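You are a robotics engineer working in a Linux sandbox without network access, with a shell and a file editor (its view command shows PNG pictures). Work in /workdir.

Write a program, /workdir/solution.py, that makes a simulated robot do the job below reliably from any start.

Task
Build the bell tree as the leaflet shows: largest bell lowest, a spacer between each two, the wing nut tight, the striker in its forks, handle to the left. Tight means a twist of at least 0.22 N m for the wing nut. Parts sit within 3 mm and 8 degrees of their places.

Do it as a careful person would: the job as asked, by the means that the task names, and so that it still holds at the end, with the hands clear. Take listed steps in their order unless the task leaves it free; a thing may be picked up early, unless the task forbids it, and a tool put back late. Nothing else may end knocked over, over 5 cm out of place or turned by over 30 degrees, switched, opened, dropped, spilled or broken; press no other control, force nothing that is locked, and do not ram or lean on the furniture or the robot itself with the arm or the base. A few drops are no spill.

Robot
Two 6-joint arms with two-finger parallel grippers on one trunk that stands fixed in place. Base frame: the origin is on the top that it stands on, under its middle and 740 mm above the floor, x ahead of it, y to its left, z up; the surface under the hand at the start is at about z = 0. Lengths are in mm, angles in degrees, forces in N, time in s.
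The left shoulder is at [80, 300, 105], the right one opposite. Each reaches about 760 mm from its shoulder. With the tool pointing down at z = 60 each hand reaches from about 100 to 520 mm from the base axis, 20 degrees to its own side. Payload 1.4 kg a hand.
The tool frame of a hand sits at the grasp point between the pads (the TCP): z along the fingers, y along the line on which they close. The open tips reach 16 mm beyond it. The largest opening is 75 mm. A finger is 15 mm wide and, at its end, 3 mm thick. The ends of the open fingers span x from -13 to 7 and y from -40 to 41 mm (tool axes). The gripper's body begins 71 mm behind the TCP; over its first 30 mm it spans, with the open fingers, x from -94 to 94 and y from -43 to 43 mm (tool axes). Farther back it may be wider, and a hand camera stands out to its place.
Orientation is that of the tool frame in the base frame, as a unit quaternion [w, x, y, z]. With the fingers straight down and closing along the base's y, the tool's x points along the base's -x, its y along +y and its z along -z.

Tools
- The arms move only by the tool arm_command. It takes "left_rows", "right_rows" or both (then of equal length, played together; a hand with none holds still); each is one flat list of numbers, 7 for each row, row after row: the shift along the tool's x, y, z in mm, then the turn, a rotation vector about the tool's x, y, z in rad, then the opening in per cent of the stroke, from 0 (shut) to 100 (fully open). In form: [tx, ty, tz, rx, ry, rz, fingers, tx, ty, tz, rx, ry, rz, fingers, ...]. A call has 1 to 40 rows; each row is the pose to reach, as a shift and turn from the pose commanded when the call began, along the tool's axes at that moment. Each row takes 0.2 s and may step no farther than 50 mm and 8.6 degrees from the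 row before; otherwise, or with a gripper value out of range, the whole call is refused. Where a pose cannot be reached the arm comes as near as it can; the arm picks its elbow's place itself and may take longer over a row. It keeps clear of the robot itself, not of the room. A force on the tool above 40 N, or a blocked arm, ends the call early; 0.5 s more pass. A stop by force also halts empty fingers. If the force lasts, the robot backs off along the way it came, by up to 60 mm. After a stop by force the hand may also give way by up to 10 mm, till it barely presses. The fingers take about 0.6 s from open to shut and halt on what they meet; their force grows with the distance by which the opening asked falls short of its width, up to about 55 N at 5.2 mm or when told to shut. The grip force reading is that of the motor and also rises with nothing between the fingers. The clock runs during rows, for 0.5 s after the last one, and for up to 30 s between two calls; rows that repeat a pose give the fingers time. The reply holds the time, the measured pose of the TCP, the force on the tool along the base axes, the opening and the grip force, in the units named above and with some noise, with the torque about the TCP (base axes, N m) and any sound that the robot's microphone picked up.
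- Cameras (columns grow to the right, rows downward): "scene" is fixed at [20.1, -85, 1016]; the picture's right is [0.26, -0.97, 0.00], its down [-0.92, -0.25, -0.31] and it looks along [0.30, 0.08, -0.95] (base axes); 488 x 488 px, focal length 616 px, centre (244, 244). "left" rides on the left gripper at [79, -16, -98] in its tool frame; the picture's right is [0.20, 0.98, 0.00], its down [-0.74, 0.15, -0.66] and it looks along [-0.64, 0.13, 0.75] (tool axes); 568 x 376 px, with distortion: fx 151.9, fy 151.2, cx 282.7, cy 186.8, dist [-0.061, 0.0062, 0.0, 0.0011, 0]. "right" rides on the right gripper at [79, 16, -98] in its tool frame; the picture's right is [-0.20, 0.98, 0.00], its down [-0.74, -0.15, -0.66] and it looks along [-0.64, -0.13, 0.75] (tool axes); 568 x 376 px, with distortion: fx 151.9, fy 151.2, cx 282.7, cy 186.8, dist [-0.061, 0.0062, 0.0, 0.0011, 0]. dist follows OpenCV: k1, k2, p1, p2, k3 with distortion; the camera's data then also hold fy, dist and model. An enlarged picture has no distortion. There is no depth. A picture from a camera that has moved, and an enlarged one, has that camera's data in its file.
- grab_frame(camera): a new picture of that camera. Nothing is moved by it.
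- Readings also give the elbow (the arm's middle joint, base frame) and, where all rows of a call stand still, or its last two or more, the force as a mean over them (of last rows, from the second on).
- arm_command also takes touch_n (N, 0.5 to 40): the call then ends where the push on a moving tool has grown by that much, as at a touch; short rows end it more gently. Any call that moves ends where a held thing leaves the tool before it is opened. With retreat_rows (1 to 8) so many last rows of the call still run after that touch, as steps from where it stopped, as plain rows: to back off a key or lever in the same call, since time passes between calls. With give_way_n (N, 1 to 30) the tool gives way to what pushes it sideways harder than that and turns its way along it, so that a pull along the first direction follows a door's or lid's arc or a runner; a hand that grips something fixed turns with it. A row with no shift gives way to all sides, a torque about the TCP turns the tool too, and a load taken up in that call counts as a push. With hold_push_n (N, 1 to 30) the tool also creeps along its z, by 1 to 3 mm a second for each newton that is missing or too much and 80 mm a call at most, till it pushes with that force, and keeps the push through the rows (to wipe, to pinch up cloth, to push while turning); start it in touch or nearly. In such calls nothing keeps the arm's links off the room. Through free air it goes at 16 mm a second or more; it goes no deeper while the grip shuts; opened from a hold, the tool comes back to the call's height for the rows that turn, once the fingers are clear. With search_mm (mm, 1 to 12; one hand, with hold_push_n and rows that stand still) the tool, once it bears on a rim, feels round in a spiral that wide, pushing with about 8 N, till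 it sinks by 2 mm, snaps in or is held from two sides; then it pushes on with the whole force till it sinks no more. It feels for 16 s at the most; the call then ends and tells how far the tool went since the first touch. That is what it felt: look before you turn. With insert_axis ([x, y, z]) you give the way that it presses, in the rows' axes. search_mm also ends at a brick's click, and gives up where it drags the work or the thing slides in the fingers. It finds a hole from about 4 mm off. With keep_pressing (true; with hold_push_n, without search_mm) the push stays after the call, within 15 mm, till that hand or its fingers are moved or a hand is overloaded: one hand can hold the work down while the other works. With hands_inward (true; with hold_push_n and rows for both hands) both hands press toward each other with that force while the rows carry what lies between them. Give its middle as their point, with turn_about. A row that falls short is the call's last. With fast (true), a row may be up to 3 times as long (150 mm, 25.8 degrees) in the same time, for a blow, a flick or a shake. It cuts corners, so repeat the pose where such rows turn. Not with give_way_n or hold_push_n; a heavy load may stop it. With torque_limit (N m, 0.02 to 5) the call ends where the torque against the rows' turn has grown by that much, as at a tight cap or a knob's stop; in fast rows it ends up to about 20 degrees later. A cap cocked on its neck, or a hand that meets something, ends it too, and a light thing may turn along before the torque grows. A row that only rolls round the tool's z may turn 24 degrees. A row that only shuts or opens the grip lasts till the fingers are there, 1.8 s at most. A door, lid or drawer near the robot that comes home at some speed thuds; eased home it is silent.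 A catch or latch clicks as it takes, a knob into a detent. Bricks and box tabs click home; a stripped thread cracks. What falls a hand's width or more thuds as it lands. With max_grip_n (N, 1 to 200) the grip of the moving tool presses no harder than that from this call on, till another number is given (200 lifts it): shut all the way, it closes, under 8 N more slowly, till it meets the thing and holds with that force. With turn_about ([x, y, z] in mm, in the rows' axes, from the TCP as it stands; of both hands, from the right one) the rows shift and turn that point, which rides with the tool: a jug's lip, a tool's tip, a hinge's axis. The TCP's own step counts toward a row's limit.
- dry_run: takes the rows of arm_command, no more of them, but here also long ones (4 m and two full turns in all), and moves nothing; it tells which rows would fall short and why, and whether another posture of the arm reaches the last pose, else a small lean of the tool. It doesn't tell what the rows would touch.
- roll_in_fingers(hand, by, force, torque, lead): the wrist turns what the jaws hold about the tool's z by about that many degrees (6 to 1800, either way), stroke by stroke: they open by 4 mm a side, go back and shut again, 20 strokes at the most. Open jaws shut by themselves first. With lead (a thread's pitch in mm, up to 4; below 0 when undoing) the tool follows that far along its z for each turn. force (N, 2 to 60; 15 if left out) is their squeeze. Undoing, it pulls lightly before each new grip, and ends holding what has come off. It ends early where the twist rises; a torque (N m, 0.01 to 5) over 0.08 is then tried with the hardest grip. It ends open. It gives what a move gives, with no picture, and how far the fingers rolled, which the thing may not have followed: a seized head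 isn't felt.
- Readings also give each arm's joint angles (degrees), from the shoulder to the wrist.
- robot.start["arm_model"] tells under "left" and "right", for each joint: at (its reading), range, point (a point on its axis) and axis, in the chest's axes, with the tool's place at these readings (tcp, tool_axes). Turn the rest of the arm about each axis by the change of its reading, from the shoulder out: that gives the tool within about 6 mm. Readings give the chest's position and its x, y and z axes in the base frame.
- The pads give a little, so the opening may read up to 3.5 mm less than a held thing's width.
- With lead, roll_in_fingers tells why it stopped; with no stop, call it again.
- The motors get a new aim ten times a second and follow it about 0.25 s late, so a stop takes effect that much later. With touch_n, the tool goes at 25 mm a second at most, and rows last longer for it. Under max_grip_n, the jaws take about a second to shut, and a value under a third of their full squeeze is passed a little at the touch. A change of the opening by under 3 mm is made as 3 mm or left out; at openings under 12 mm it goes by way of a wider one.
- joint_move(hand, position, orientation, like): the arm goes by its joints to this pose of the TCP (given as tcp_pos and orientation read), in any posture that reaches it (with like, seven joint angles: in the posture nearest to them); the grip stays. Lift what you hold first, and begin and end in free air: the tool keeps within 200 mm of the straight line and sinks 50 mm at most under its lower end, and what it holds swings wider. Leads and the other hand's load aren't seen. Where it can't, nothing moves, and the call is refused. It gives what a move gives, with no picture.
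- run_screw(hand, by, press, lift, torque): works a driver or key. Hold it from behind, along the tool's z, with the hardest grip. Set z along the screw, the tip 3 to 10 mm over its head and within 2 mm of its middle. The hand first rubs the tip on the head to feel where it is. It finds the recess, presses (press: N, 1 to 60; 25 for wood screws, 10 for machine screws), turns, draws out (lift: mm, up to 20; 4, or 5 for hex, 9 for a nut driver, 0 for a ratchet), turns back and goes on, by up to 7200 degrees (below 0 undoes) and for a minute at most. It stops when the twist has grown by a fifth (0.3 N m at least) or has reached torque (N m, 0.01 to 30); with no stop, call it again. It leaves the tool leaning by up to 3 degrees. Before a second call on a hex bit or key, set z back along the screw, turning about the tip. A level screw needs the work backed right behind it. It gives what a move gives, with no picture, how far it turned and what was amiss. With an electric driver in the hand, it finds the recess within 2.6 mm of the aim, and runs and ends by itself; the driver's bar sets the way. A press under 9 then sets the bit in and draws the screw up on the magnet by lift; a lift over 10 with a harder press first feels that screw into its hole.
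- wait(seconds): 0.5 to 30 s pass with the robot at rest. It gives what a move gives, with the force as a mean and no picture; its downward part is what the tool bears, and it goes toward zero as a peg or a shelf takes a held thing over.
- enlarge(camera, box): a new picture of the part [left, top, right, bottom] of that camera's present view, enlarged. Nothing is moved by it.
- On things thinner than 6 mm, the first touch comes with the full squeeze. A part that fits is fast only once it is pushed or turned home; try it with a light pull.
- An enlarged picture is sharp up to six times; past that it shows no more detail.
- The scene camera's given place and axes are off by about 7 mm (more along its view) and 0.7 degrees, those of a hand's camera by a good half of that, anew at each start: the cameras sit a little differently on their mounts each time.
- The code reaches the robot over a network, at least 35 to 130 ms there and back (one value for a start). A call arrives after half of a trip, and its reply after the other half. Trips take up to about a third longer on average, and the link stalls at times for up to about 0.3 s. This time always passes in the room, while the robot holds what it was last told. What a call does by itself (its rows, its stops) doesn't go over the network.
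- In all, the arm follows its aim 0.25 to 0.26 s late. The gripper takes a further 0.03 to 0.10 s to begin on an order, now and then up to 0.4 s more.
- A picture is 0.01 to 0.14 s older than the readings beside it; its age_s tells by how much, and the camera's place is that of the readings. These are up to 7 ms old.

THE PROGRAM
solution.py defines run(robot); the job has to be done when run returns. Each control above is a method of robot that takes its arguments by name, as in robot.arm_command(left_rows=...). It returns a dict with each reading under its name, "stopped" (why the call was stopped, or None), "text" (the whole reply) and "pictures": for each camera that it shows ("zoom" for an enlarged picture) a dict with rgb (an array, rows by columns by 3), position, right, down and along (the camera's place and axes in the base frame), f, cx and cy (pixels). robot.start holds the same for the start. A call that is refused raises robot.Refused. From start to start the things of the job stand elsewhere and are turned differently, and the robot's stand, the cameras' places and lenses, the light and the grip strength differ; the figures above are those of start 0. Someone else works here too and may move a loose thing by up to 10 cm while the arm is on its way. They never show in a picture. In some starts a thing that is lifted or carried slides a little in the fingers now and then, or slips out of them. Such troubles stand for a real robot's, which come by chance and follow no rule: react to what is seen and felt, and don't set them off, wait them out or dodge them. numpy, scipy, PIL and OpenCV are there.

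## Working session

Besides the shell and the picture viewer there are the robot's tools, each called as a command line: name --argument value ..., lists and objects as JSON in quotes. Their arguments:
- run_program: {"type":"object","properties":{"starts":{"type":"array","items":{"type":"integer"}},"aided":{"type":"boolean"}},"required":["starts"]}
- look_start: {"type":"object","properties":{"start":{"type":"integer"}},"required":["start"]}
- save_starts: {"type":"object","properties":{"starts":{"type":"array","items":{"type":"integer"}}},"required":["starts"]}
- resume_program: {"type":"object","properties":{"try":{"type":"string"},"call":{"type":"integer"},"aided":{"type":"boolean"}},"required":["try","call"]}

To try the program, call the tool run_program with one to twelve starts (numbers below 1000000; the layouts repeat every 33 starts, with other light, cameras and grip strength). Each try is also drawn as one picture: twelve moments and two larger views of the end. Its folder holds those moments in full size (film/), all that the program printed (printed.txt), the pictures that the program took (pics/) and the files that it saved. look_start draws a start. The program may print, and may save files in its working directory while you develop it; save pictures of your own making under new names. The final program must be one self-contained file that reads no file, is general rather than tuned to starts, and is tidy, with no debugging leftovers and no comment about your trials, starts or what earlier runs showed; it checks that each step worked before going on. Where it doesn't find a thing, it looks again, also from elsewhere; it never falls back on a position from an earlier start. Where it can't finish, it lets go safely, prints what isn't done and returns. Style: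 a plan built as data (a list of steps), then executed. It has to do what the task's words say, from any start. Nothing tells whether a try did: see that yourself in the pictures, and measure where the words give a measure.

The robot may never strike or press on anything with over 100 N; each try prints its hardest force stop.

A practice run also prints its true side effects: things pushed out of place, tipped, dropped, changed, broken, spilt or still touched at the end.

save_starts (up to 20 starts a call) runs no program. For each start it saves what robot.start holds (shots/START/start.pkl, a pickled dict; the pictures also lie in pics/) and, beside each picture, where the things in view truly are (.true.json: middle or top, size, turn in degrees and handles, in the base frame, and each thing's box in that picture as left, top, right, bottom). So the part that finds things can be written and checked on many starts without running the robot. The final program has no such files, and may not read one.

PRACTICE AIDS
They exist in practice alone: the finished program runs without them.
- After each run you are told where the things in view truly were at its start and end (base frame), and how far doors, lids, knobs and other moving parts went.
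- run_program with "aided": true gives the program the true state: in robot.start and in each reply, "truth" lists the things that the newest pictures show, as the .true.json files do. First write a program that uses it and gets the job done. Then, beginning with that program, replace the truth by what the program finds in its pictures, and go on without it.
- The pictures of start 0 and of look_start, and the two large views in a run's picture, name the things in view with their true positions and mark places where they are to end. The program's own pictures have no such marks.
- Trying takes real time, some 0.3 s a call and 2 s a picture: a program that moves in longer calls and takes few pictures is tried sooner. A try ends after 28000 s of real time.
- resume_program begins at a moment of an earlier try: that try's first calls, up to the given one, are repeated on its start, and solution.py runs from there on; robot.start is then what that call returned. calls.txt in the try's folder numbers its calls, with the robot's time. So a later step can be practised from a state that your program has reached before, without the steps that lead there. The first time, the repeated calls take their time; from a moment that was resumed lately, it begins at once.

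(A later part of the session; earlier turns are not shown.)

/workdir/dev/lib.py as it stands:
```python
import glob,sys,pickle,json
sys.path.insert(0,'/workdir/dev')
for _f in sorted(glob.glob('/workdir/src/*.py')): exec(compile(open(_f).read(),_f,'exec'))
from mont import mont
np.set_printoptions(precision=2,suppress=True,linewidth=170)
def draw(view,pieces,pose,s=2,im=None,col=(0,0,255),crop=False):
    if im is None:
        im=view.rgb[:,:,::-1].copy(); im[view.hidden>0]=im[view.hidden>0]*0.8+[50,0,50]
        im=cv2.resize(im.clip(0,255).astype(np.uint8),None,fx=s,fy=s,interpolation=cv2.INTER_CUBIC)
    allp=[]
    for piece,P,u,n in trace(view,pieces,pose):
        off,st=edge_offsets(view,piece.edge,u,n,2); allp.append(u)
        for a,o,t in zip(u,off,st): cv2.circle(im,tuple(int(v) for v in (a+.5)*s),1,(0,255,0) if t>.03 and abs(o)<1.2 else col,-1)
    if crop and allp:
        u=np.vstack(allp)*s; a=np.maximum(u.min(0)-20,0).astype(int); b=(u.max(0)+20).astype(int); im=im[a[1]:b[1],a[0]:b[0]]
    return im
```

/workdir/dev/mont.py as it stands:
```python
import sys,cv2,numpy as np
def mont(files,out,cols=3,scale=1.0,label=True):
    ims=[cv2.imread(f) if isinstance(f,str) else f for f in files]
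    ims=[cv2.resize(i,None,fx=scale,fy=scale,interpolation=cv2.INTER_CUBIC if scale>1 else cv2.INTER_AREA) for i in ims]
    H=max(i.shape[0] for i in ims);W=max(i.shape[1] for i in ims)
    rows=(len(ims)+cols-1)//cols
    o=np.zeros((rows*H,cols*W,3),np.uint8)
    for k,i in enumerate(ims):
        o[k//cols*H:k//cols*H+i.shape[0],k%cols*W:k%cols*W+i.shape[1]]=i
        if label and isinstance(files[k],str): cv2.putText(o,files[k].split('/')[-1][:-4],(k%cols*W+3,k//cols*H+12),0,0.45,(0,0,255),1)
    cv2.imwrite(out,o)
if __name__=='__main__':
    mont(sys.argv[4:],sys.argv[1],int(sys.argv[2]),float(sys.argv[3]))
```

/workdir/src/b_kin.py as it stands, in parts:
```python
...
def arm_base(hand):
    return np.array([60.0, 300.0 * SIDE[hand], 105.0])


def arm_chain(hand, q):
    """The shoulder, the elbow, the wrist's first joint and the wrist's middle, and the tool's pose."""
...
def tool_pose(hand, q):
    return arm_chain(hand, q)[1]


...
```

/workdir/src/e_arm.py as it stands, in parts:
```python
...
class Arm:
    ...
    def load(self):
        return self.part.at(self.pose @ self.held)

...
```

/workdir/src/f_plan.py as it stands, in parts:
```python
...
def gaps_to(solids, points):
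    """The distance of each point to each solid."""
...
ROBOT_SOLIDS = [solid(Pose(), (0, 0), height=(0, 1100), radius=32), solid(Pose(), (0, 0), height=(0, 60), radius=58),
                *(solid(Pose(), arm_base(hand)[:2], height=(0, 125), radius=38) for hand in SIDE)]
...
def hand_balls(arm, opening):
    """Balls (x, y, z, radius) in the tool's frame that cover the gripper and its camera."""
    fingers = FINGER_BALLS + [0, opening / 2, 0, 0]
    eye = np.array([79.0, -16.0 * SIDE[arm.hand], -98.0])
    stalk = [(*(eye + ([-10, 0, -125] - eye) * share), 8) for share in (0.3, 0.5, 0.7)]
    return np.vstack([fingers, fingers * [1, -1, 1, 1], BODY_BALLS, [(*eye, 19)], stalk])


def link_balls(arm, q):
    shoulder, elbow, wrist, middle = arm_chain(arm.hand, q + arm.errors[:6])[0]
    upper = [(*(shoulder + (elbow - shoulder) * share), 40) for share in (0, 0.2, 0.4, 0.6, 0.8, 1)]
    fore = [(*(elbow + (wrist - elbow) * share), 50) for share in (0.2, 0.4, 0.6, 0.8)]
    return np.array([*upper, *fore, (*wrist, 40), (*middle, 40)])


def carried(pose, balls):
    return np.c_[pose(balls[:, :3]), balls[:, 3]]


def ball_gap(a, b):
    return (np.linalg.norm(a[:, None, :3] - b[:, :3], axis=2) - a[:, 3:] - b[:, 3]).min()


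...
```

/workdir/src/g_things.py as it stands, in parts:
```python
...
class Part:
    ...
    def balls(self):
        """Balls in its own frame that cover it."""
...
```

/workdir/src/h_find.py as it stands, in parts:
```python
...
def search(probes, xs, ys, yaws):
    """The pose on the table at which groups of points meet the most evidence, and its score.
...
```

View /tmp/m.png

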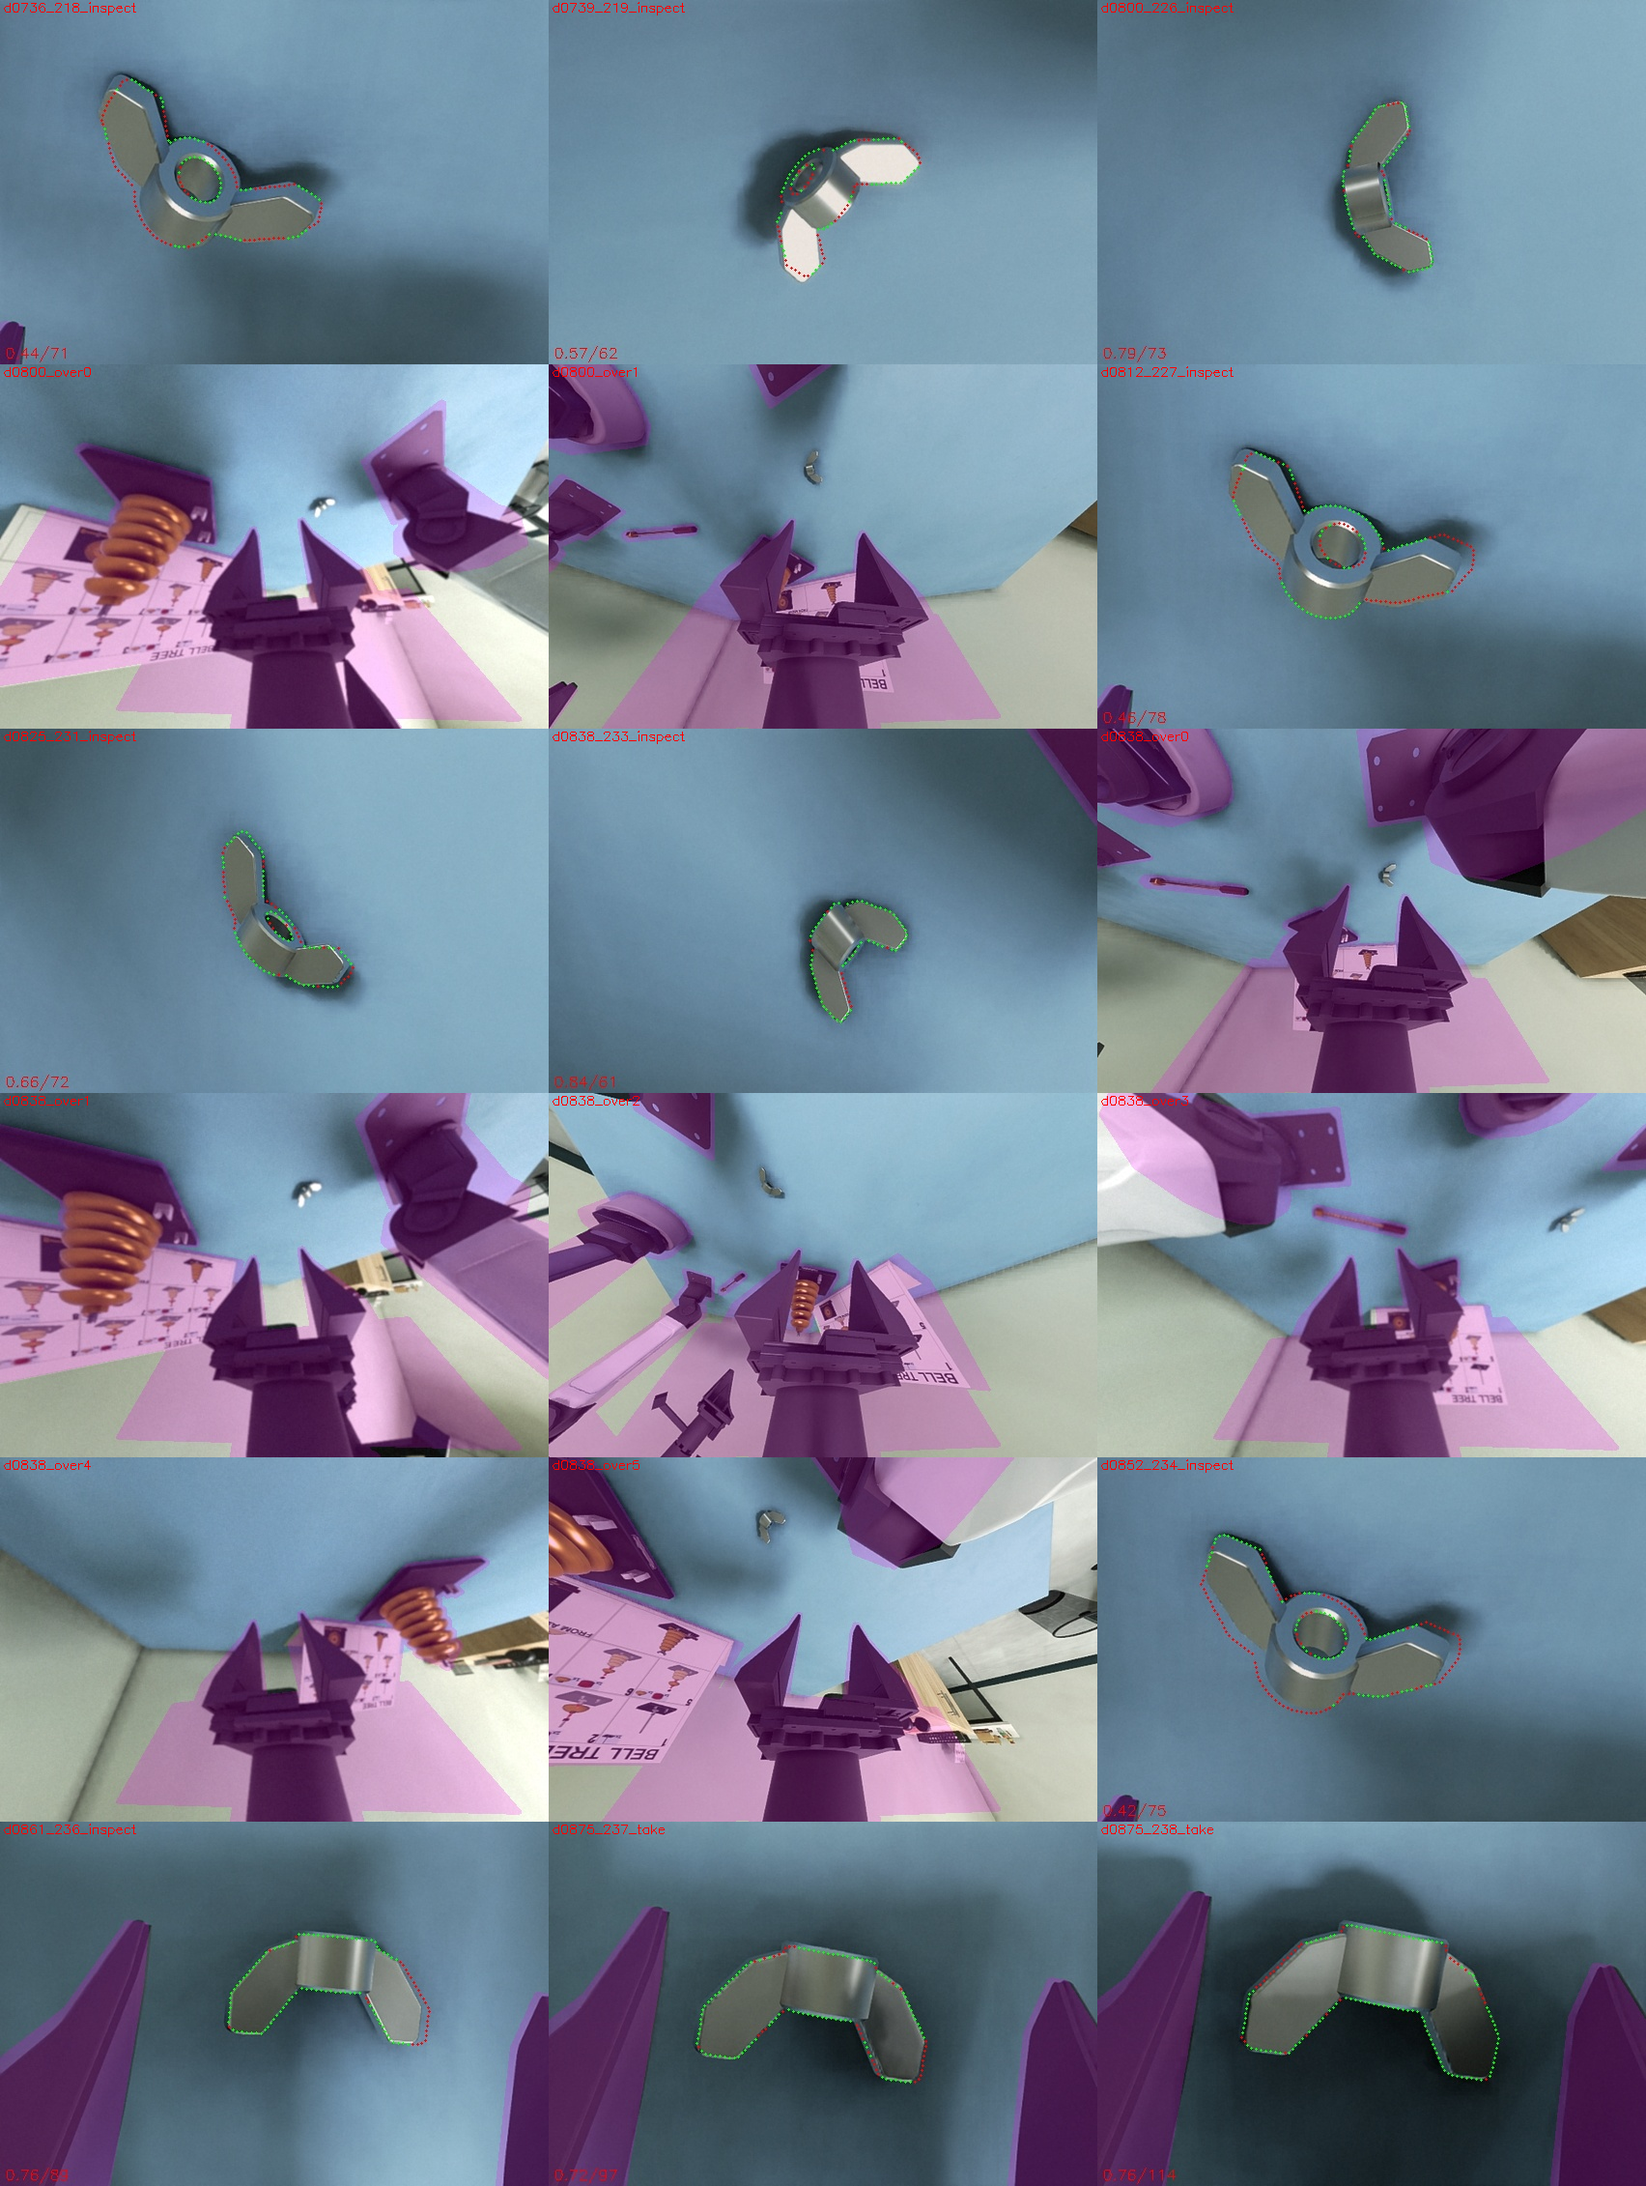

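```bash
cd /workdir && for s in 33 34; do grep -n "inspect -> nut" runs/040_start$s/log.txt | head -2; done; python3 dev/mont.py /tmp/m.png 3 1 $(for s in 33 34; do for n in $(grep "inspect -> nut" runs/040_start$s/log.txt | head -2 | cut -d' ' -f1); do ls runs/040_start$s/d$(printf %04d $n)*inspect.jpg; done; done) runs/040_start34/d0773*; awk '$1>=590 && $1<=650' runs/040_start33/log.txt | grep -vE "would fall|scan" | cut -c1-220
```

```text
61:56 92s  inspect -> nut<[183.7 208.8   9.3] y-2 t90> 0.95/78 
574:800 975s  inspect -> nut<[176.8 207.9   8.2] y-13 t93> 0.79/73 
66:59 91s  inspect -> nut<[353.1 211.2  10.7] y-35 t91> 0.90/52 
559:758 936s   inspect -> nut<[343.6 210.8   8. ] y-35 t92> 0.92/104 
590 701s > take spacer<[107.5 235.2   0.5] y0 t0> left lean -34 turned 350 at [0.  0.  4.5]
592 715s  TEXT left hand out of reach, approached as far as the arm can: row 11 (row 11: the arm would me
594 716s  TEXT left hand out of reach, approached as far as the arm can: row 1 (row 1: the arm would meet
595 717s  TEXT left hand out of reach, approached as far as the arm can: row 1 (row 1: the arm would meet
597 719s  TEXT left hand out of reach, approached as far as the arm can: row 1 (row 1: the arm would meet
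599 720s  TEXT left hand out of reach, approached as far as the arm can: row 1 (row 1: the arm would meet
600 721s  TEXT left hand out of reach, approached as far as the arm can: row 1 (row 1: the arm would meet
602 723s  TEXT left hand out of reach, approached as far as the arm can: row 1 (row 1: the arm would meet
603 723s   inspect -> spacer<[106.5 238.6   2.2] y0 t0> 1.00/48 
603 723s  confirm left spacer<[106.5 238.6   2.2] y0 t0> -> True  
605 725s  TEXT left hand out of reach, approached as far as the arm can: row 1 (row 1: the arm would meet
607 727s  TEXT left hand out of reach, approached as far as the arm can: row 1 (row 1: the arm would meet
608 728s  TEXT left hand out of reach, approached as far as the arm can: row 1 (row 1: the arm would meet
610 729s  TEXT left hand out of reach, approached as far as the arm can: row 1 (row 1: the arm would meet
611 730s  TEXT left hand out of reach, approached as far as the arm can: row 1 (row 1: the arm would meet
613 732s  TEXT left hand out of reach, approached as far as the arm can: row 1 (row 1: the arm would meet
613 732s  move z30 off [7.8 0.5 0.3] 1.3 deg op 38.00 F [-0.5  0.   0.1]
614 732s  refit spacer moved [0.1 0.5 1. ] turn [ 0.4  0.2 -0. ] 1.00/57
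616 734s  move z14 off [ 1.3  0.5 -0.7] 0.9 deg op 38.00 F [-0.1  0.4  0.4]
617 734s  refit spacer moved [-0.5 -0.8  0.1] turn [0.2 0.  0. ] 0.95/59
624 741s  move z8 off [ 1.9  0.5 -0.5] 0.5 deg op 38.00 F [ 6.  -1.6  8.4]
626 744s  STOP stopped in row 3 (left hand): the arm was blocked (arm near the robot's body); the command
626 744s  TEXT left hand out of reach, approached as far as the arm can: row 3 (row 3: the arm would meet
626 744s TROUBLE in take the left hand was stopped 1.00/57 0.95/59
626 744s > recover
629 746s  TEXT left hand out of reach, approached as far as the arm can: row 1 (row 1: the arm would meet
632 749s > put_down left
635 754s  TEXT left hand out of reach, approached as far as the arm can: row 1 (row 1: the arm would meet
638 759s  move z17 off [-0.4 -0.6  1.3] 0.8 deg op 16.70 F [-2.   2.  -0.5]
639 761s  move z-1 off [-7.8  3.7  9.4] 2.3 deg op 16.70 seat [ 198.7 -122.2    3.6] F [ 0.6 -1.3  6.1]
642 765s  move z50 off [-1.2  1.3 -2.9] 1.0 deg op 37.70 F [ 0.   0.3 -1.4]
643 765s   inspect -> spacer<[144.4  37.7   4.3] y-16 t0> 0.94/60 
643 765s  confirm left spacer<[144.4  37.7   4.3] y-16 t0> -> True  
645 765s > take spacer<[144.4  37.7   4.3] y-16 t0> left lean 30 turned 220 at [0.  0.  4.5]
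648 775s   inspect -> spacer<[149.7  38.9   0.6] y-16 t0> 1.00/78 
648 775s  confirm left spacer<[149.7  38.9   0.6] y-16 t0> -> True  
```

View /tmp/m.png

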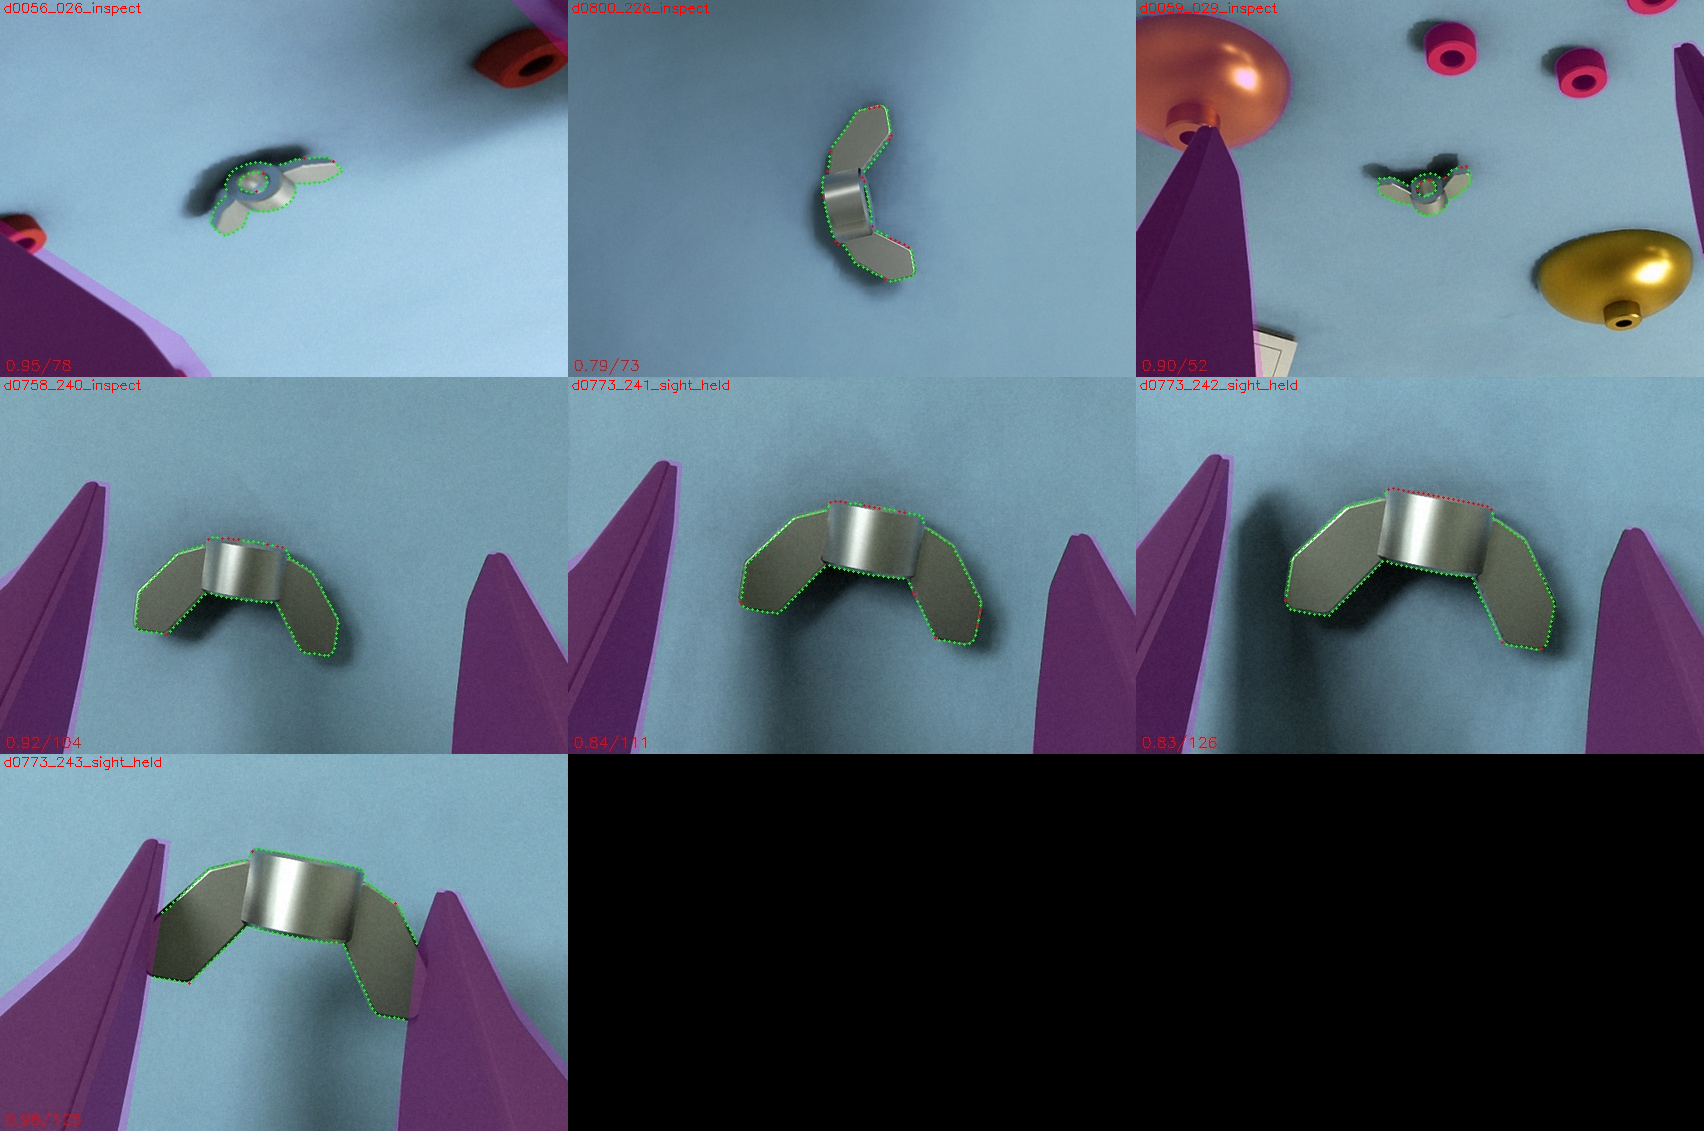

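```bash
cd /workdir && f() { awk -v a=$2 -v b=$3 '$1>=a && $1<=b' runs/040_start$1/log.txt | grep -vE "would fall|scan|refit|sight_|inspect|seat \[.*\]$" | sed 's/left hand out of reach, approached as far as the arm can//; s/right hand out of reach, approached as far as the arm can//' | cut -c1-200 | awk '{k=$0; sub(/^[0-9]+ [0-9]+s +/,"",k); if(k!=p)print; p=k}'; echo; }; f 35 228 345; f 36 436 520;  f 46 500 525
```

```text
233 327s move z127 off [1.6 2.3 2. ] 0.6 deg op 34.50 F [-0.7 -1.  -1.8]
236 327s STEP put the 80 mm bell on the rod
236 327s > take 80 mm bell<[ 314.7 -232.4   -2.3] y0 t1> left lean 35 turned 300 at [ 0.   0.  26.5]
237 342s  TEXT : row 25 (row 25: the arm would me
237 342s  > recover
241 348s  > take 80 mm bell<[ 314.7 -232.4   -2.3] y0 t1> left lean 35 turned 300 at [ 0.   0.  26.5]
242 358s   TEXT : row 2 (row 2: the arm would meet
244 359s   TEXT : row 1 (row 1: the arm would meet
255 368s   confirm left 80 mm bell<[ 316.1 -230.5    5.3] y-0 t0> -> True  
257 371s   move z54 off [ 1.1 -0.4  1.2] 0.3 deg op 37.50 F [ 1.1 -0.2  0.3]
259 372s   TEXT : row 1 (row 1: the arm would meet
263 376s   move z38 off [ 0.8  0.7 -1.9] 0.2 deg op 37.50 F [-2.3  2.5 -1.6]
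271 384s   move z33 off [ 2.1 -0.9 -1. ] 0.6 deg op 37.50 F [-1.9  0.8 -0.8]
273 386s   TEXT : row 4 (row 4: the arm would meet
274 387s   move z77 off [ -6.   -0.3 -17.4] 1.2 deg op 18.00 F [-0.5  2.4 -2. ]
275 387s  > enter left -57.92
285 399s   move z188 off [-0.1  0.4  0.4] 0.3 deg op 18.00 F [-1.1  1.4 -2.3]
290 403s   move z188 off [-0.4  0.2  0.1] 0.3 deg op 18.00 F [ 0.7 -0.1 -0.8]
299 412s   move z188 off [-0.2 -0.4  0.1] 0.1 deg op 18.00 F [-1.1  0.9 -1.9]
302 414s   FEEL bell left h-58 lean 35 [0 0] -> [  0.5   0.2 167.9] calls 22
302 414s  enter -> <[311.7 116.1   0.3] y98 t0>  cpu 2
304 420s  wobble -> None  
309 428s  move z141 off [3.4 1.5 3. ] 1.5 deg op 34.80 F [-1.1 -0.1 -2.3]
312 428s   fit_stand -> fit<[313.1 115.6   0.8] y98 t0> 0.77/209 0.77/209 0.68/123 
313 428s  STEP put a spacer on the 80 mm bell
317 428s  > take spacer<[244.7 257.6   1.9] y-0 t0> left lean 30 turned 10 at [0.  0.  4.5]
321 441s   confirm left spacer<[242.1 258.2   2.3] y-0 t1> -> True  
323 444s   move z29 off [ 0.6 -1.2 -0.8] 0.4 deg op 37.80 F [-0.1  0.3  1.4]
325 446s   move z12 off [-0.7  0.8  0.4] 0.5 deg op 37.80 F [-0.3  0.7  2.2]
327 447s   TEXT : row 2 (row 2: the arm would meet
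329 449s   TEXT : row 1 (row 1: the arm would meet
337 455s   move z5 off [ 1.4 -1.   6.3] 0.5 deg op 37.80 F [-0.1  0.4  0.3]
337 455s  TROUBLE in take the left hand does not get to the spacer 1.00/78 1.00/78
337 455s  > recover

438 560s move z164 off [ 2.6 -0.4  3.5] 1.2 deg op 35.00 F [ 0.   0.1 -1.7]
441 560s STEP put a spacer on the 72 mm bell
443 560s > take spacer<[ 107.4 -190.3    2.4] y0 t0> right lean 0 turned 30 at [0.  0.  4.5]
445 570s  confirm right spacer<[ 106.9 -189.5    1.9] y-0 t0> -> True  
446 571s  move z26 off [-0.3  0.9  0.3] 0.4 deg op 37.90 F [ 0.7 -0.5  1.8]
448 573s  TEXT : row 2 (row 2: the arm would mee
450 574s  TEXT : row 1 (row 1: the arm would mee
458 581s  move z10 off [ 0.9  1.2 11.6] 0.3 deg op 37.90 F [-0.7 -0.4  0.1]
460 582s  TEXT : row 2 (row 2: the arm would mee
460 582s  > recover
465 589s  recover -> None 1.00/75 0.99/76 
492 589s  > take spacer<[ 106.4 -190.     2.3] y-0 t1> right lean -24 turned 50 at [0.  0.  4.5]
495 600s   confirm right spacer<[ 105.3 -190.6    2.9] y-0 t1> -> True  
498 603s   move z29 off [-0.3  0.1 -0.3] 0.5 deg op 37.90 F [-0.8 -1.1 -1.1]
500 605s   move z13 off [-0.8 -0.6 -1.1] 0.5 deg op 37.90 F [1.1 0.1 0.8]
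503 607s   move z7 off [ 0.6  0.  -0.5] 0.1 deg op 37.90 F [0.2 2.5 1.3]
505 610s   TEXT : row 3 (row 3: the arm would mee
506 611s   move z52 off [  0.2  -0.3 -20. ] 0.3 deg op 17.80 F [-0.6 -0.4  0.4]
507 611s  > put_down right
510 614s   TEXT : row 1 (row 1: the arm would mee
510 614s   > recover
514 620s   > put_down right
518 628s    move z16 off [0.2 0.6 1.1] 0.4 deg op 17.80 F [0.4 0.4 1.8]

501 632s move z188 off [ 4.7 -0.5  6.6] 1.6 deg op 35.00 F [ 0.8 -0.4 -2.5]
504 632s  fit_stand -> fit<[305.9  24.9   1. ] y-12 t0> 0.76/283 0.76/283 0.72/210 
505 632s STEP put a spacer on the 64 mm bell
507 632s > take spacer<[136.2 281.3   0.1] y0 t0> left lean -24 turned 30 at [0.  0.  4.5]
510 644s  confirm left spacer<[129.5 278.4   1.5] y0 t0> -> True  
511 646s  TEXT : row 2 (row 2: the arm would meet
513 647s  TEXT : row 1 (row 1: the arm would meet
521 654s  move z28 off [ 6.1  0.4 18.5] 0.8 deg op 37.60 F [0.1 0.6 0.6]
524 656s  move z12 off [0.5 0.9 0.8] 0.5 deg op 37.60 F [1.3 0.8 1.1]
```

```bash
cd /workdir && f() { awk -v a=$2 -v b=$3 '$1>=a && $1<=b' runs/040_start$1/log.txt | grep TEXT | cut -c1-420; echo; }; f 35 313 329; f 35 236 238; f 36 441 449; f 46 505 511; f 33 580 592; sed -n 313,318p runs/040_start35/calls.txt | cut -c1-300; ls runs/ | tail -30 | tr '\n' ' '; grep -l dry_run runs/03*/calls.txt | head
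```

```text
316 428s  TEXT right hand would fall short: row 1 (row 1: the arm would meet the other arm; short by 138.
317 428s  TEXT right hand would fall short: row 1 (row 1: the arm would meet the other arm; short by 115.
327 447s   TEXT left hand out of reach, approached as far as the arm can: row 2 (row 2: the arm would meet
329 449s   TEXT left hand out of reach, approached as far as the arm can: row 1 (row 1: the arm would meet

237 342s  TEXT left hand out of reach, approached as far as the arm can: row 25 (row 25: the arm would me

448 573s  TEXT right hand out of reach, approached as far as the arm can: row 2 (row 2: the arm would mee

511 646s  TEXT left hand out of reach, approached as far as the arm can: row 2 (row 2: the arm would meet

582 701s TEXT right hand would fall short: row 1 (row 1: the arm would meet the robot's body; short by 3
583 701s TEXT right hand would fall short: row 1 (row 1: the arm would meet the robot's body; short by 3
585 701s TEXT left hand would fall short: row 1 (row 1: the arm would meet the robot's body; short by 17
586 701s TEXT right hand would fall short: row 1 (row 1: the arm would meet the robot's body; short by 3
588 701s TEXT left hand would fall short: row 1 (row 1: joint 4 at its end (1 is at the shoulder); short
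592 715s  TEXT left hand out of reach, approached as far as the arm can: row 11 (row 11: the arm would me

313 429.5 s enlarge
314 433.5 s dry_run
315 433.6 s dry_run
316 435.7 s dry_run
317 435.9 s dry_run
318 439.2 s arm_command
024_start6 024_start9 025_start9 026_start14 026_start9 027_start14 028_start14 029_start14 030_start14 031_start14 032_start14 033_start14 034_start14 035_start14 036_start0 037_start0 037_start13 037_start20 037_start26 037_start31 037_start5 038_start5 039_start5 040_start33 040_start34 040_start35 040_start36 040_start38 040_start39 040_start46 runs/038_start5/calls.txt
runs/039_start5/calls.txt
```

```bash
cd /workdir && ls runs/036_start0 | head -20; head -c 2500 runs/036_start0/printed.txt; ls dev; cat dev/extra.py | head -60; cat dev/why.py
```

```text
calls.txt
d0014_001_fit_stand.jpg
d0018_002_fit_stand.jpg
d0020_003_find_fingertips.jpg
d0022_004_find_fingertips.jpg
d0023_005_fit_stand.jpg
d0024_006_fit_stand.jpg
d0026_007_fit_stand.jpg
d0028_008_fit_stand.jpg
d0030_009_fit_stand.jpg
d0032_010_fit_stand.jpg
d0034_011_fit_stand.jpg
d0036_012_fit_stand.jpg
d0038_013_fit_stand.jpg
d0040_014_fit_stand.jpg
d0042_015_fit_stand.jpg
d0044_016_fit_stand.jpg
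d0047_017_find_fingertips.jpg
d0048_018_fit_stand.jpg
d0050_019_fit_stand.jpg
Stopped: the right arm finds no clear way. Not done: foot.
__pycache__
ba.pkl
ba.py
base.py
build.sh
cal.pkl
cal.py
dims.py
dims2.py
ed.py
errfit.py
exp.py
extra.py
fitkin.py
hooks.py
kin.py
lib.py
m.png
mont.py
ov.py
p.sh
reach.py
rec.py
res.sh
resume.txt
state0.pkl
state0b.pkl
state6.pkl
state6b.pkl
state6c.pkl
sum.sh
survey.py
sv0.png
sv1.png
sv2.png
t1.py
tfar.py
tipfit.py
tnear.py
tplan.out
tplan.py
trec.py
v9.py
watch.py
why.py
x_servo.py

def experiment(job):
    b=job.bench; rs=np.random.RandomState(1); out=[]
    for arm in b.arms:
        foot=arm_base(arm.hand)*[1,1,0]; s=SIDE[arm.hand]
        b.travel(arm,Pose(foot+[250,0,215],aim(0,25)))
        n=0
        while n<260:
            az=rs.uniform(-100,60)*s; r=rs.uniform(65,190) if n<190 else rs.uniform(190,330)
            if n>=190: az=rs.uniform(-105,-60)*s
            pose=pinch(foot+rot_z(az)@[r,0,rs.choice([4.5,50])],3,az+rs.uniform(-100,100),rs.uniform(-42,45))
            q=joints_for(arm.hand,pose)
            if joint_room(q)<3: continue
            hand=carried(pose,hand_balls(arm,38)); sh=arm_chain(arm.hand,q)[0][0]
            g=min((np.linalg.norm(hand[:,:3]-sh,axis=1)-hand[:,3]).min()-45,(gaps_to(np.array(ROBOT_SOLIDS[:2]),hand[:,:3])-hand[:,3:]).min())
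            if not -15<g<30: continue
            q0=joints_for(arm.hand,pose.shifted(rot_z(az)@[70,0,0]*(n<190)+(n>=190)*80*X+20*Z))
            if joint_room(q0)<1: continue
            rows=[]
            for p in (tool_pose(arm.hand,(q0+arm.sent)/2),tool_pose(arm.hand,q0),pose):
                step=tool_pose(arm.hand,arm.sent).inverse()@p; rows+=[*step.p,*np.radians(turn_of(step.R)),50]
            t=P._r.dry_run(**{arm.hand+'_rows':numbers(rows)})['text']
            out.append((arm.hand,q,t)); n+=1
        b.park(arm)
    pickle.dump(out,open('dry.pkl','wb'))
    raise SystemExit
def make_plan(job): SKIP.clear(); return [Step('x',experiment,(job,))]
import sys; sys.path.insert(0,'/workdir/dev')
from tplan import *
def why(sp,pose):
    q=sp.arm.solve(pose)
    if joint_room(q)<5: return (-99+(joint_room(q)+99)/100,'joint',None if q is None else np.round(q))
    links, hand = link_balls(sp.arm, q), carried(sp.arm.place(q), sp.hand)
    balls = np.vstack([hand, links[3:]]); low=hand[2 * len(FINGER_BALLS):]; outer = np.vstack([hand, links[-2:]])
    g=gaps_to(sp.solids, balls[:, :3]) - balls[:, 3:]; i,j=np.unravel_index(g.argmin(),g.shape)
    s=np.linalg.norm(hand[:,None,:3]-links[:5,:3],axis=2)-hand[:,3:]-links[:5,3]
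    r=min((g.min(),'solid',(int(i),np.round(sp.solids[j,:3]))),(ball_gap(balls, sp.other),'other',None),(s.min(),'self',divmod(int(s.argmin()),5)),((low[:, 2] - low[:, 3]).min(),'floor',None),((inside_by(sp.fence, outer[:, :2]) - outer[:, 3]).min(),'fence',None),key=lambda t:t[0])
    return (round(float(r[0]),1),)+r[1:]
```

```bash
cd /workdir && ls runs/*/dry.pkl; cat > /tmp/d.py <<'P'
import sys; sys.path.insert(0,'/workdir/dev')
from lib import *
import re
D=pickle.load(open(glob.glob('/workdir/runs/*/dry.pkl')[-1],'rb'))
print(len(D)); c=collections.Counter(re.sub(r'[-\d.]+','N',t)[:520] for h,q,t in D)
for k,v in c.most_common(9): print(v,k,'\n')
P
python3 /tmp/d.py
```

```text
runs/039_start5/dry.pkl
520
216 every row is in reach 

88 right hand would fall short: row N (row N: the arm would meet the robot's body; short by N mm and N degrees; no clear posture reaches the last pose from here; it does with the tool turned by [N, N, N] degrees about the base axes) 

79 left hand would fall short: row N (row N: the arm would meet the robot's body; short by N mm and N degrees; no clear posture reaches the last pose from here; it does with the tool turned by [N, N, N] degrees about the base axes) 

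33 right hand would fall short: row N (row N: the arm would meet the robot's body; short by N mm and N degrees; no clear posture reaches the last pose from here) 

30 left hand would fall short: row N (row N: the arm would meet the robot's body; short by N mm and N degrees; no clear posture reaches the last pose from here) 

13 left hand would fall short: row N, N (row N: the arm would meet the robot's body; short by N mm and N degrees; no clear posture reaches the last pose from here; it does with the tool turned by [N, N, N] degrees about the base axes) 

12 left hand would fall short: row N, N (row N: the arm would meet the other arm; short by N mm and N degrees; another posture of the arm reaches the last pose) 

10 left hand would fall short: row N, N (row N: the arm would meet the robot's body; short by N mm and N degrees; no clear posture reaches the last pose from here) 

8 right hand would fall short: row N, N (row N: the arm would meet the robot's body; short by N mm and N degrees; no clear posture reaches the last pose from here; it does with the tool turned by [N, N, N] degrees about the base axes) 
```

```bash
cd /workdir && cat > /tmp/d.py <<'P'
import sys; sys.path.insert(0,'/workdir/dev')
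from lib import *
import re,types
D=pickle.load(open(glob.glob('/workdir/runs/*/dry.pkl')[-1],'rb'))
rows=[]
for h,q,t in D:
    if 'every row' in t or 'another posture' in t: lab=0
    elif "robot's body" in t and 'no clear' in t: lab=1
    else: continue
    m=re.search(r'short by ([\d.]+) mm',t)
    arm=types.SimpleNamespace(hand=h,errors=np.zeros(14))
    pts,pose=arm_chain(h,q); links=link_balls(arm,q); hand=carried(pose,hand_balls(arm,38)); balls=np.vstack([hand,links[3:]])
    g=gaps_to(np.array(ROBOT_SOLIDS),balls[:,:3])-balls[:,3:]
    rows.append((h,q,lab,float(m.group(1)) if m and lab else 0,g[:,:2].min(),g[:,2:].min(),ball_gap(hand,links[:5])))
pickle.dump(rows,open('/tmp/rows.pkl','wb'))
R=np.array([r[2:] for r in rows]); room=R[:,2:].min(1)
for a in range(-20,45,5):
    k=(room>=a)&(room<a+5); print(a,k.sum(),'refused',int(R[k,0].sum()))
k=np.flatnonzero((room>8)&(R[:,0]==1))
for i in k[:40]: print(rows[i][0],np.round(rows[i][1]),R[i,1:])
P
python3 /tmp/d.py
```

```text
-20 9 refused 9
-15 24 refused 19
-10 74 refused 59
-5 53 refused 42
0 58 refused 43
5 52 refused 17
10 56 refused 27
15 41 refused 12
20 55 refused 11
25 54 refused 10
30 20 refused 5
35 0 refused 0
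40 0 refused 0
left [ 72. -31. 140.  68.  94.  61.] [25.   93.46 37.03 22.92]
left [ 77.  -8. 140.  73. 111. -38.] [ 3.   74.32 37.8  20.47]
left [111. -12. 143.  53.  98. -64.] [43.   23.15 68.47 46.78]
left [103. -21. 136.  66.  91. -53.] [ 5.   29.65 60.63 44.97]
left [  6.  -7. 138.  76.  76.  25.] [ 14.   186.27  30.03  13.59]
left [ 13. -38. 143.  68.  74. -64.] [ 11.   204.57  26.79  13.57]
left [-65. -30. 141.  71.  89.  26.] [ 34.   125.71  32.45  11.79]
left [-49. -20. 145.  43.  84. -24.] [  6.   175.25  28.37   8.59]
left [ 22. -27. 140.  70.  93. -47.] [  5.   199.96  36.76  19.88]
left [ 18. -36. 142.  69.  93.  34.] [  3.   173.16  32.54  13.4 ]
left [-56. -29. 149.  59. 102.  88.] [ 14.   140.46  33.47  11.76]
left [ 83. -30. 139.  69. 104.  82.] [13.   78.01 44.69 30.13]
left [-29. -35. 142.  69.  94.  44.] [ 10.   170.62  28.32  10.84]
left [101. -17. 144.  53.  87. -77.] [31.   27.56 68.15 46.38]
left [113. -10. 132.  70.  97. -31.] [28.  20.6 58.  29.4]
left [ 96. -39. 155.  49. 110.  51.] [17.   69.06 34.75 14.31]
left [108. -22. 140.  69. 102. -59.] [21.   53.33 40.45 25.83]
left [111. -11. 138.  74. 104. -33.] [ 7.   38.1  42.62 21.46]
left [-50. -37. 153.  50.  98.  30.] [ 12.   124.45  23.5   12.7 ]
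left [-17. -43. 159.  40.  61. -49.] [ 13.   189.29  22.36  25.08]
left [121. -20. 140.  73. 100. -38.] [29.   70.48 32.77 11.73]
left [ 45.   2. 133.  78.  80.  15.] [ 30.   128.22  25.69  20.73]
left [  61.  -20.  150.   57.   48. -101.] [28.   61.26 42.86 23.04]
left [-105.   -1.  147.   59.   67.   39.] [ 45.   246.64  31.06  12.48]
left [-54. -20. 146.  56.  89.  30.] [  9.   173.    40.92  29.14]
left [ 30. -16. 141.  72.  71.  46.] [ 31.   123.69  30.15  14.78]
left [116. -10. 142.  57.  95. -31.] [44.   23.67 25.64 14.03]
left [-78. -13. 147.  62.  83.  22.] [ 50.   195.87  24.04  17.23]
left [ 90.  -3. 136.  75. 108. -30.] [20.   23.84 44.36 24.99]
left [-80. -48. 164.  35.  55. -46.] [15.   57.14 17.81 27.39]
left [-84.  -6. 145.  57.  71.  48.] [ 14.   225.61  47.59  26.75]
left [-72. -30. 142.  70.  85.  70.] [  3.   122.25  30.33  17.2 ]
left [ 98. -52. 167.  21.  88.  -2.] [105.    38.23  14.39  30.51]
left [110. -12. 139.  51.  86. -67.] [ 4.   12.09 89.98 68.01]
right [ 61. -16. 145.  56.  84.  45.] [25.   81.64 49.32 27.33]
right [ 77. -28. 139.  67.  85. -58.] [14.   85.35 45.44 30.83]
right [ 26.  -6. 147.  63.  79.  23.] [ 47.   156.63  15.96   9.94]
right [-89.  -4. 142.  61.  77.  33.] [ 31.   235.68  51.65  31.28]
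right [125. -14. 147.  59. 100. -40.] [54.   50.81 35.99 14.46]
right [-71. -14. 145.  58.  84.  31.] [ 26.   190.81  47.6   27.81]
```

```bash
cd /workdir && cat > /tmp/d2.py <<'P'
import sys; sys.path.insert(0,'/workdir/dev')
from lib import *
from scipy.optimize import minimize, differential_evolution
rows=pickle.load(open('/tmp/rows.pkl','rb'))
S=[]
for h,q,lab,short,*_ in rows:
    pts,pose=arm_chain('left',q); S.append((np.array(pts),pose.p,pose.R,lab,short))
pts=np.array([s[0] for s in S]); p=np.array([s[1] for s in S]); R=np.array([s[2] for s in S]); lab=np.array([s[3] for s in S]); short=np.array([s[4] for s in S])
base=arm_base('left')
def seg(P,a,b):
    d=b-a; t=np.clip(((P-a)*d).sum(-1)/((d*d).sum(-1)+1e-9),0,1); return np.linalg.norm(P-a-t[...,None]*d,axis=-1)
def tool(v): return p[:,None]+np.einsum('nij,kj->nki',R,np.atleast_2d(v))
far=np.linalg.norm(p[:,:2],axis=1)>230
print(far.sum(),lab[far].sum())
def gap(x):
    a=np.array([x[0],0,x[1]]); b=np.array([x[2],0,x[3]]); line=a+(b-a)*np.linspace(0,1,8)[:,None]
    H=tool(line)
    lo=base*[1,1,0]+[0,0,x[4]]; hi=base*[1,1,0]+[0,0,x[5]]
    return seg(H,lo,hi).min(1)-x[6]
def loss(x,f,k):
    g=f(x)[k]; return np.logaddexp(0,np.where(lab[k]==1,g,-g)/2).mean()
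r=differential_evolution(loss,[(-80,80),(-60,30),(-80,80),(-250,-30),(-50,150),(50,250),(40,160)],args=(gap,far),seed=0,maxiter=150,popsize=12,tol=1e-4)
g=gap(r.x); print(r.x,r.fun,'wrong',((g<0)!=(lab==1))[far].sum())
for i in np.flatnonzero(((g<0)!=(lab==1))&far)[:30]: print(rows[i][0],np.round(rows[i][1]),lab[i],short[i],'%.0f'%g[i],np.round(p[i]))
P
timeout 500 python3 /tmp/d2.py
```

```text
269 158
[ -21.52  -43.91   61.49 -197.91   72.88   72.88  128.52] 0.7824351255033499 wrong 52
left [-12. -31. 141.  47.  88.  -6.] 1 15.0 21 [242. 334.  64.]
left [ 13. -38. 143.  68.  74. -64.] 1 11.0 2 [178. 267.  64.]
left [-16. -11. 135.  75.  88.   5.] 0 0.0 -2 [148. 317.  64.]
left [-31. -30. 141.  71.  89.  29.] 0 0.0 -10 [152. 329.  63.]
left [-49. -20. 145.  43.  84. -24.] 1 6.0 16 [176. 436.  18.]
left [ 22. -27. 140.  70.  93. -47.] 1 5.0 3 [176. 295.  63.]
left [-53. -28. 150.  40.  99.  27.] 0 0.0 -1 [158. 443.  18.]
left [ 22. -27. 138.  58.  88. -11.] 1 18.0 24 [203. 245.  64.]
left [  6. -25. 148.  50.  94.  31.] 0 0.0 -0 [198. 275.  18.]
left [-56. -29. 149.  59. 102.  88.] 1 14.0 8 [143. 408.  18.]
left [ 28. -41. 144.  65. 100.  40.] 0 0.0 -6 [162. 247.  64.]
left [  7.   3. 138.  64.  95. -10.] 1 23.0 0 [153. 310.  19.]
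left [-38. -22. 138.  71.  87.  23.] 0 0.0 -1 [153. 339.  64.]
left [  7. -26. 149.  56.  89. -45.] 0 0.0 -6 [180. 313.  18.]
left [ -9. -46. 145.  67.  97.  27.] 0 0.0 -20 [158. 316.  64.]
left [  3. -42. 145.  57.  74. -38.] 1 13.0 3 [203. 272.  64.]
left [ 90.  -3. 136.  75. 108. -30.] 1 20.0 1 [131. 215.  64.]
left [-51. -19. 145.  51.  91.   9.] 1 14.0 2 [151. 406.  18.]
left [ 31.  -9. 145.  62.  81.  26.] 0 0.0 -15 [107. 220.  19.]
left [-84.  -6. 145.  57.  71.  48.] 1 14.0 15 [155. 399.  19.]
left [ 31. -25. 150.  57.  94. -61.] 0 0.0 -1 [184. 285.  18.]
left [-11.  16. 136.  68.  81.  11.] 0 0.0 -3 [140. 280.  18.]
left [ 16.  16. 135.  68.  98. -10.] 1 8.0 3 [147. 307.  18.]
left [-72. -30. 142.  70.  85.  70.] 1 3.0 2 [150. 390.  64.]
right [-41. -20. 145.  41.  89.  -2.] 1 15.0 9 [196. 417.  18.]
right [ 40. -34. 152.  55.  99.  50.] 0 0.0 -14 [148. 217.  18.]
right [ 21. -28. 149.  47.  95.  23.] 0 0.0 -7 [198. 246.  18.]
right [ 73. -19. 137.  71.  94. -23.] 1 28.0 5 [116. 209.  64.]
right [ 18. -30. 150.  54.  82. -54.] 0 0.0 -2 [187. 271.  18.]
right [ -3. -38. 158.  40.  55. -58.] 0 0.0 -11 [219. 242.  17.]
```

```bash
cd /workdir && cat > /tmp/d3.py <<'P'
import sys; sys.path.insert(0,'/workdir/dev')
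from lib import *
import types
from scipy.optimize import minimize
rows=pickle.load(open('/tmp/rows.pkl','rb'))
G=[];lab=[];short=[]
HG={'fing':range(0,22),'body':range(22,34),'rack':range(34,41),'w1':[41],'w2':[42],'eye':[43],'stalk':[44,45,46],'fore':[47,48,49,50],'wr':[51],'mid':[52]}
BG={'trunk':[0],'tfoot':[1],'col':[2,3],'sh':[4],'up1':[5,6],'up2':[7,8]}
for h,q,l,s,*_ in rows:
    arm=types.SimpleNamespace(hand=h,errors=np.zeros(14))
    pts,pose=arm_chain(h,q); links=link_balls(arm,q); hand=np.vstack([carried(pose,hand_balls(arm,38)),links[6:]])
    g=np.c_[gaps_to(np.array(ROBOT_SOLIDS),hand[:,:3])-hand[:,3:],np.linalg.norm(hand[:,None,:3]-links[:5,:3],axis=2)-hand[:,3:]-links[:5,3]]
    G.append([g[np.ix_(list(a),b)].min() for a in HG.values() for b in BG.values()]); lab.append(l); short.append(s)
G=np.array(G); lab=np.array(lab); names=[a+'-'+b for a in HG for b in BG]
print(len(hand))
ok=np.percentile(G[lab==0],1.5,axis=0)
left=lab==1
for it in range(8):
    cover=((G<ok)&left[:,None]).sum(0); j=cover.argmax(); print(names[j],'margin %.0f'%ok[j],'covers',cover[j],'of',left.sum()); left&=~(G[:,j]<ok[j])
print({n:int(v) for n,v in zip(names,ok) if v<45})
for i in np.flatnonzero(left)[:12]: print(rows[i][0],np.round(rows[i][1]),short[i],np.round(tool_pose(*rows[i][:2]).p))
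P
timeout 500 python3 /tmp/d3.py
```

```text
53
fing-sh margin 19 covers 115 of 268
eye-col margin 23 covers 44 of 153
w1-sh margin 48 covers 18 of 109
fing-tfoot margin 1 covers 15 of 91
stalk-up1 margin 31 covers 13 of 76
fing-up2 margin 131 covers 6 of 63
w1-tfoot margin 40 covers 5 of 57
eye-sh margin 10 covers 4 of 52
{'fing-trunk': 2, 'fing-tfoot': 0, 'fing-col': 29, 'fing-sh': 18, 'body-trunk': -8, 'body-tfoot': 9, 'body-col': 27, 'body-sh': 11, 'body-up1': 29, 'rack-trunk': 5, 'rack-tfoot': 16, 'rack-sh': 44, 'w1-trunk': 13, 'w1-tfoot': 40, 'w2-trunk': 3, 'eye-trunk': -5, 'eye-tfoot': 15, 'eye-col': 22, 'eye-sh': 9, 'eye-up1': 2, 'stalk-trunk': 15, 'stalk-col': 38, 'stalk-sh': 26, 'stalk-up1': 31, 'fore-trunk': -1, 'fore-up1': 13, 'fore-up2': -54, 'wr-trunk': -11, 'mid-trunk': 0}
left [ 72. -31. 140.  68.  94.  61.] 25.0 [ 74. 173.  63.]
left [ 89.   2. 121.  71.  88.   9.] 20.0 [ 50. 133.  64.]
left [103.  -5. 135.  51.  90. -27.] 76.0 [ 40. 119.  18.]
left [111. -12. 143.  53.  98. -64.] 43.0 [ 62. 134.  18.]
left [103. -21. 136.  66.  91. -53.] 5.0 [ 66. 153.  63.]
left [ 98.   1. 129.  76.  98. -17.] 26.0 [ 81. 185.  64.]
left [ 22. -27. 140.  70.  93. -47.] 5.0 [176. 295.  63.]
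left [ 83. -30. 139.  69. 104.  82.] 13.0 [ 74. 158.  64.]
left [101. -17. 144.  53.  87. -77.] 31.0 [ 63. 129.  18.]
left [113. -10. 132.  70.  97. -31.] 28.0 [ 48. 164.  64.]
left [108. -22. 140.  69. 102. -59.] 21.0 [ 92. 169.  64.]
left [-50. -37. 153.  50.  98.  30.] 12.0 [141. 399.  18.]
```

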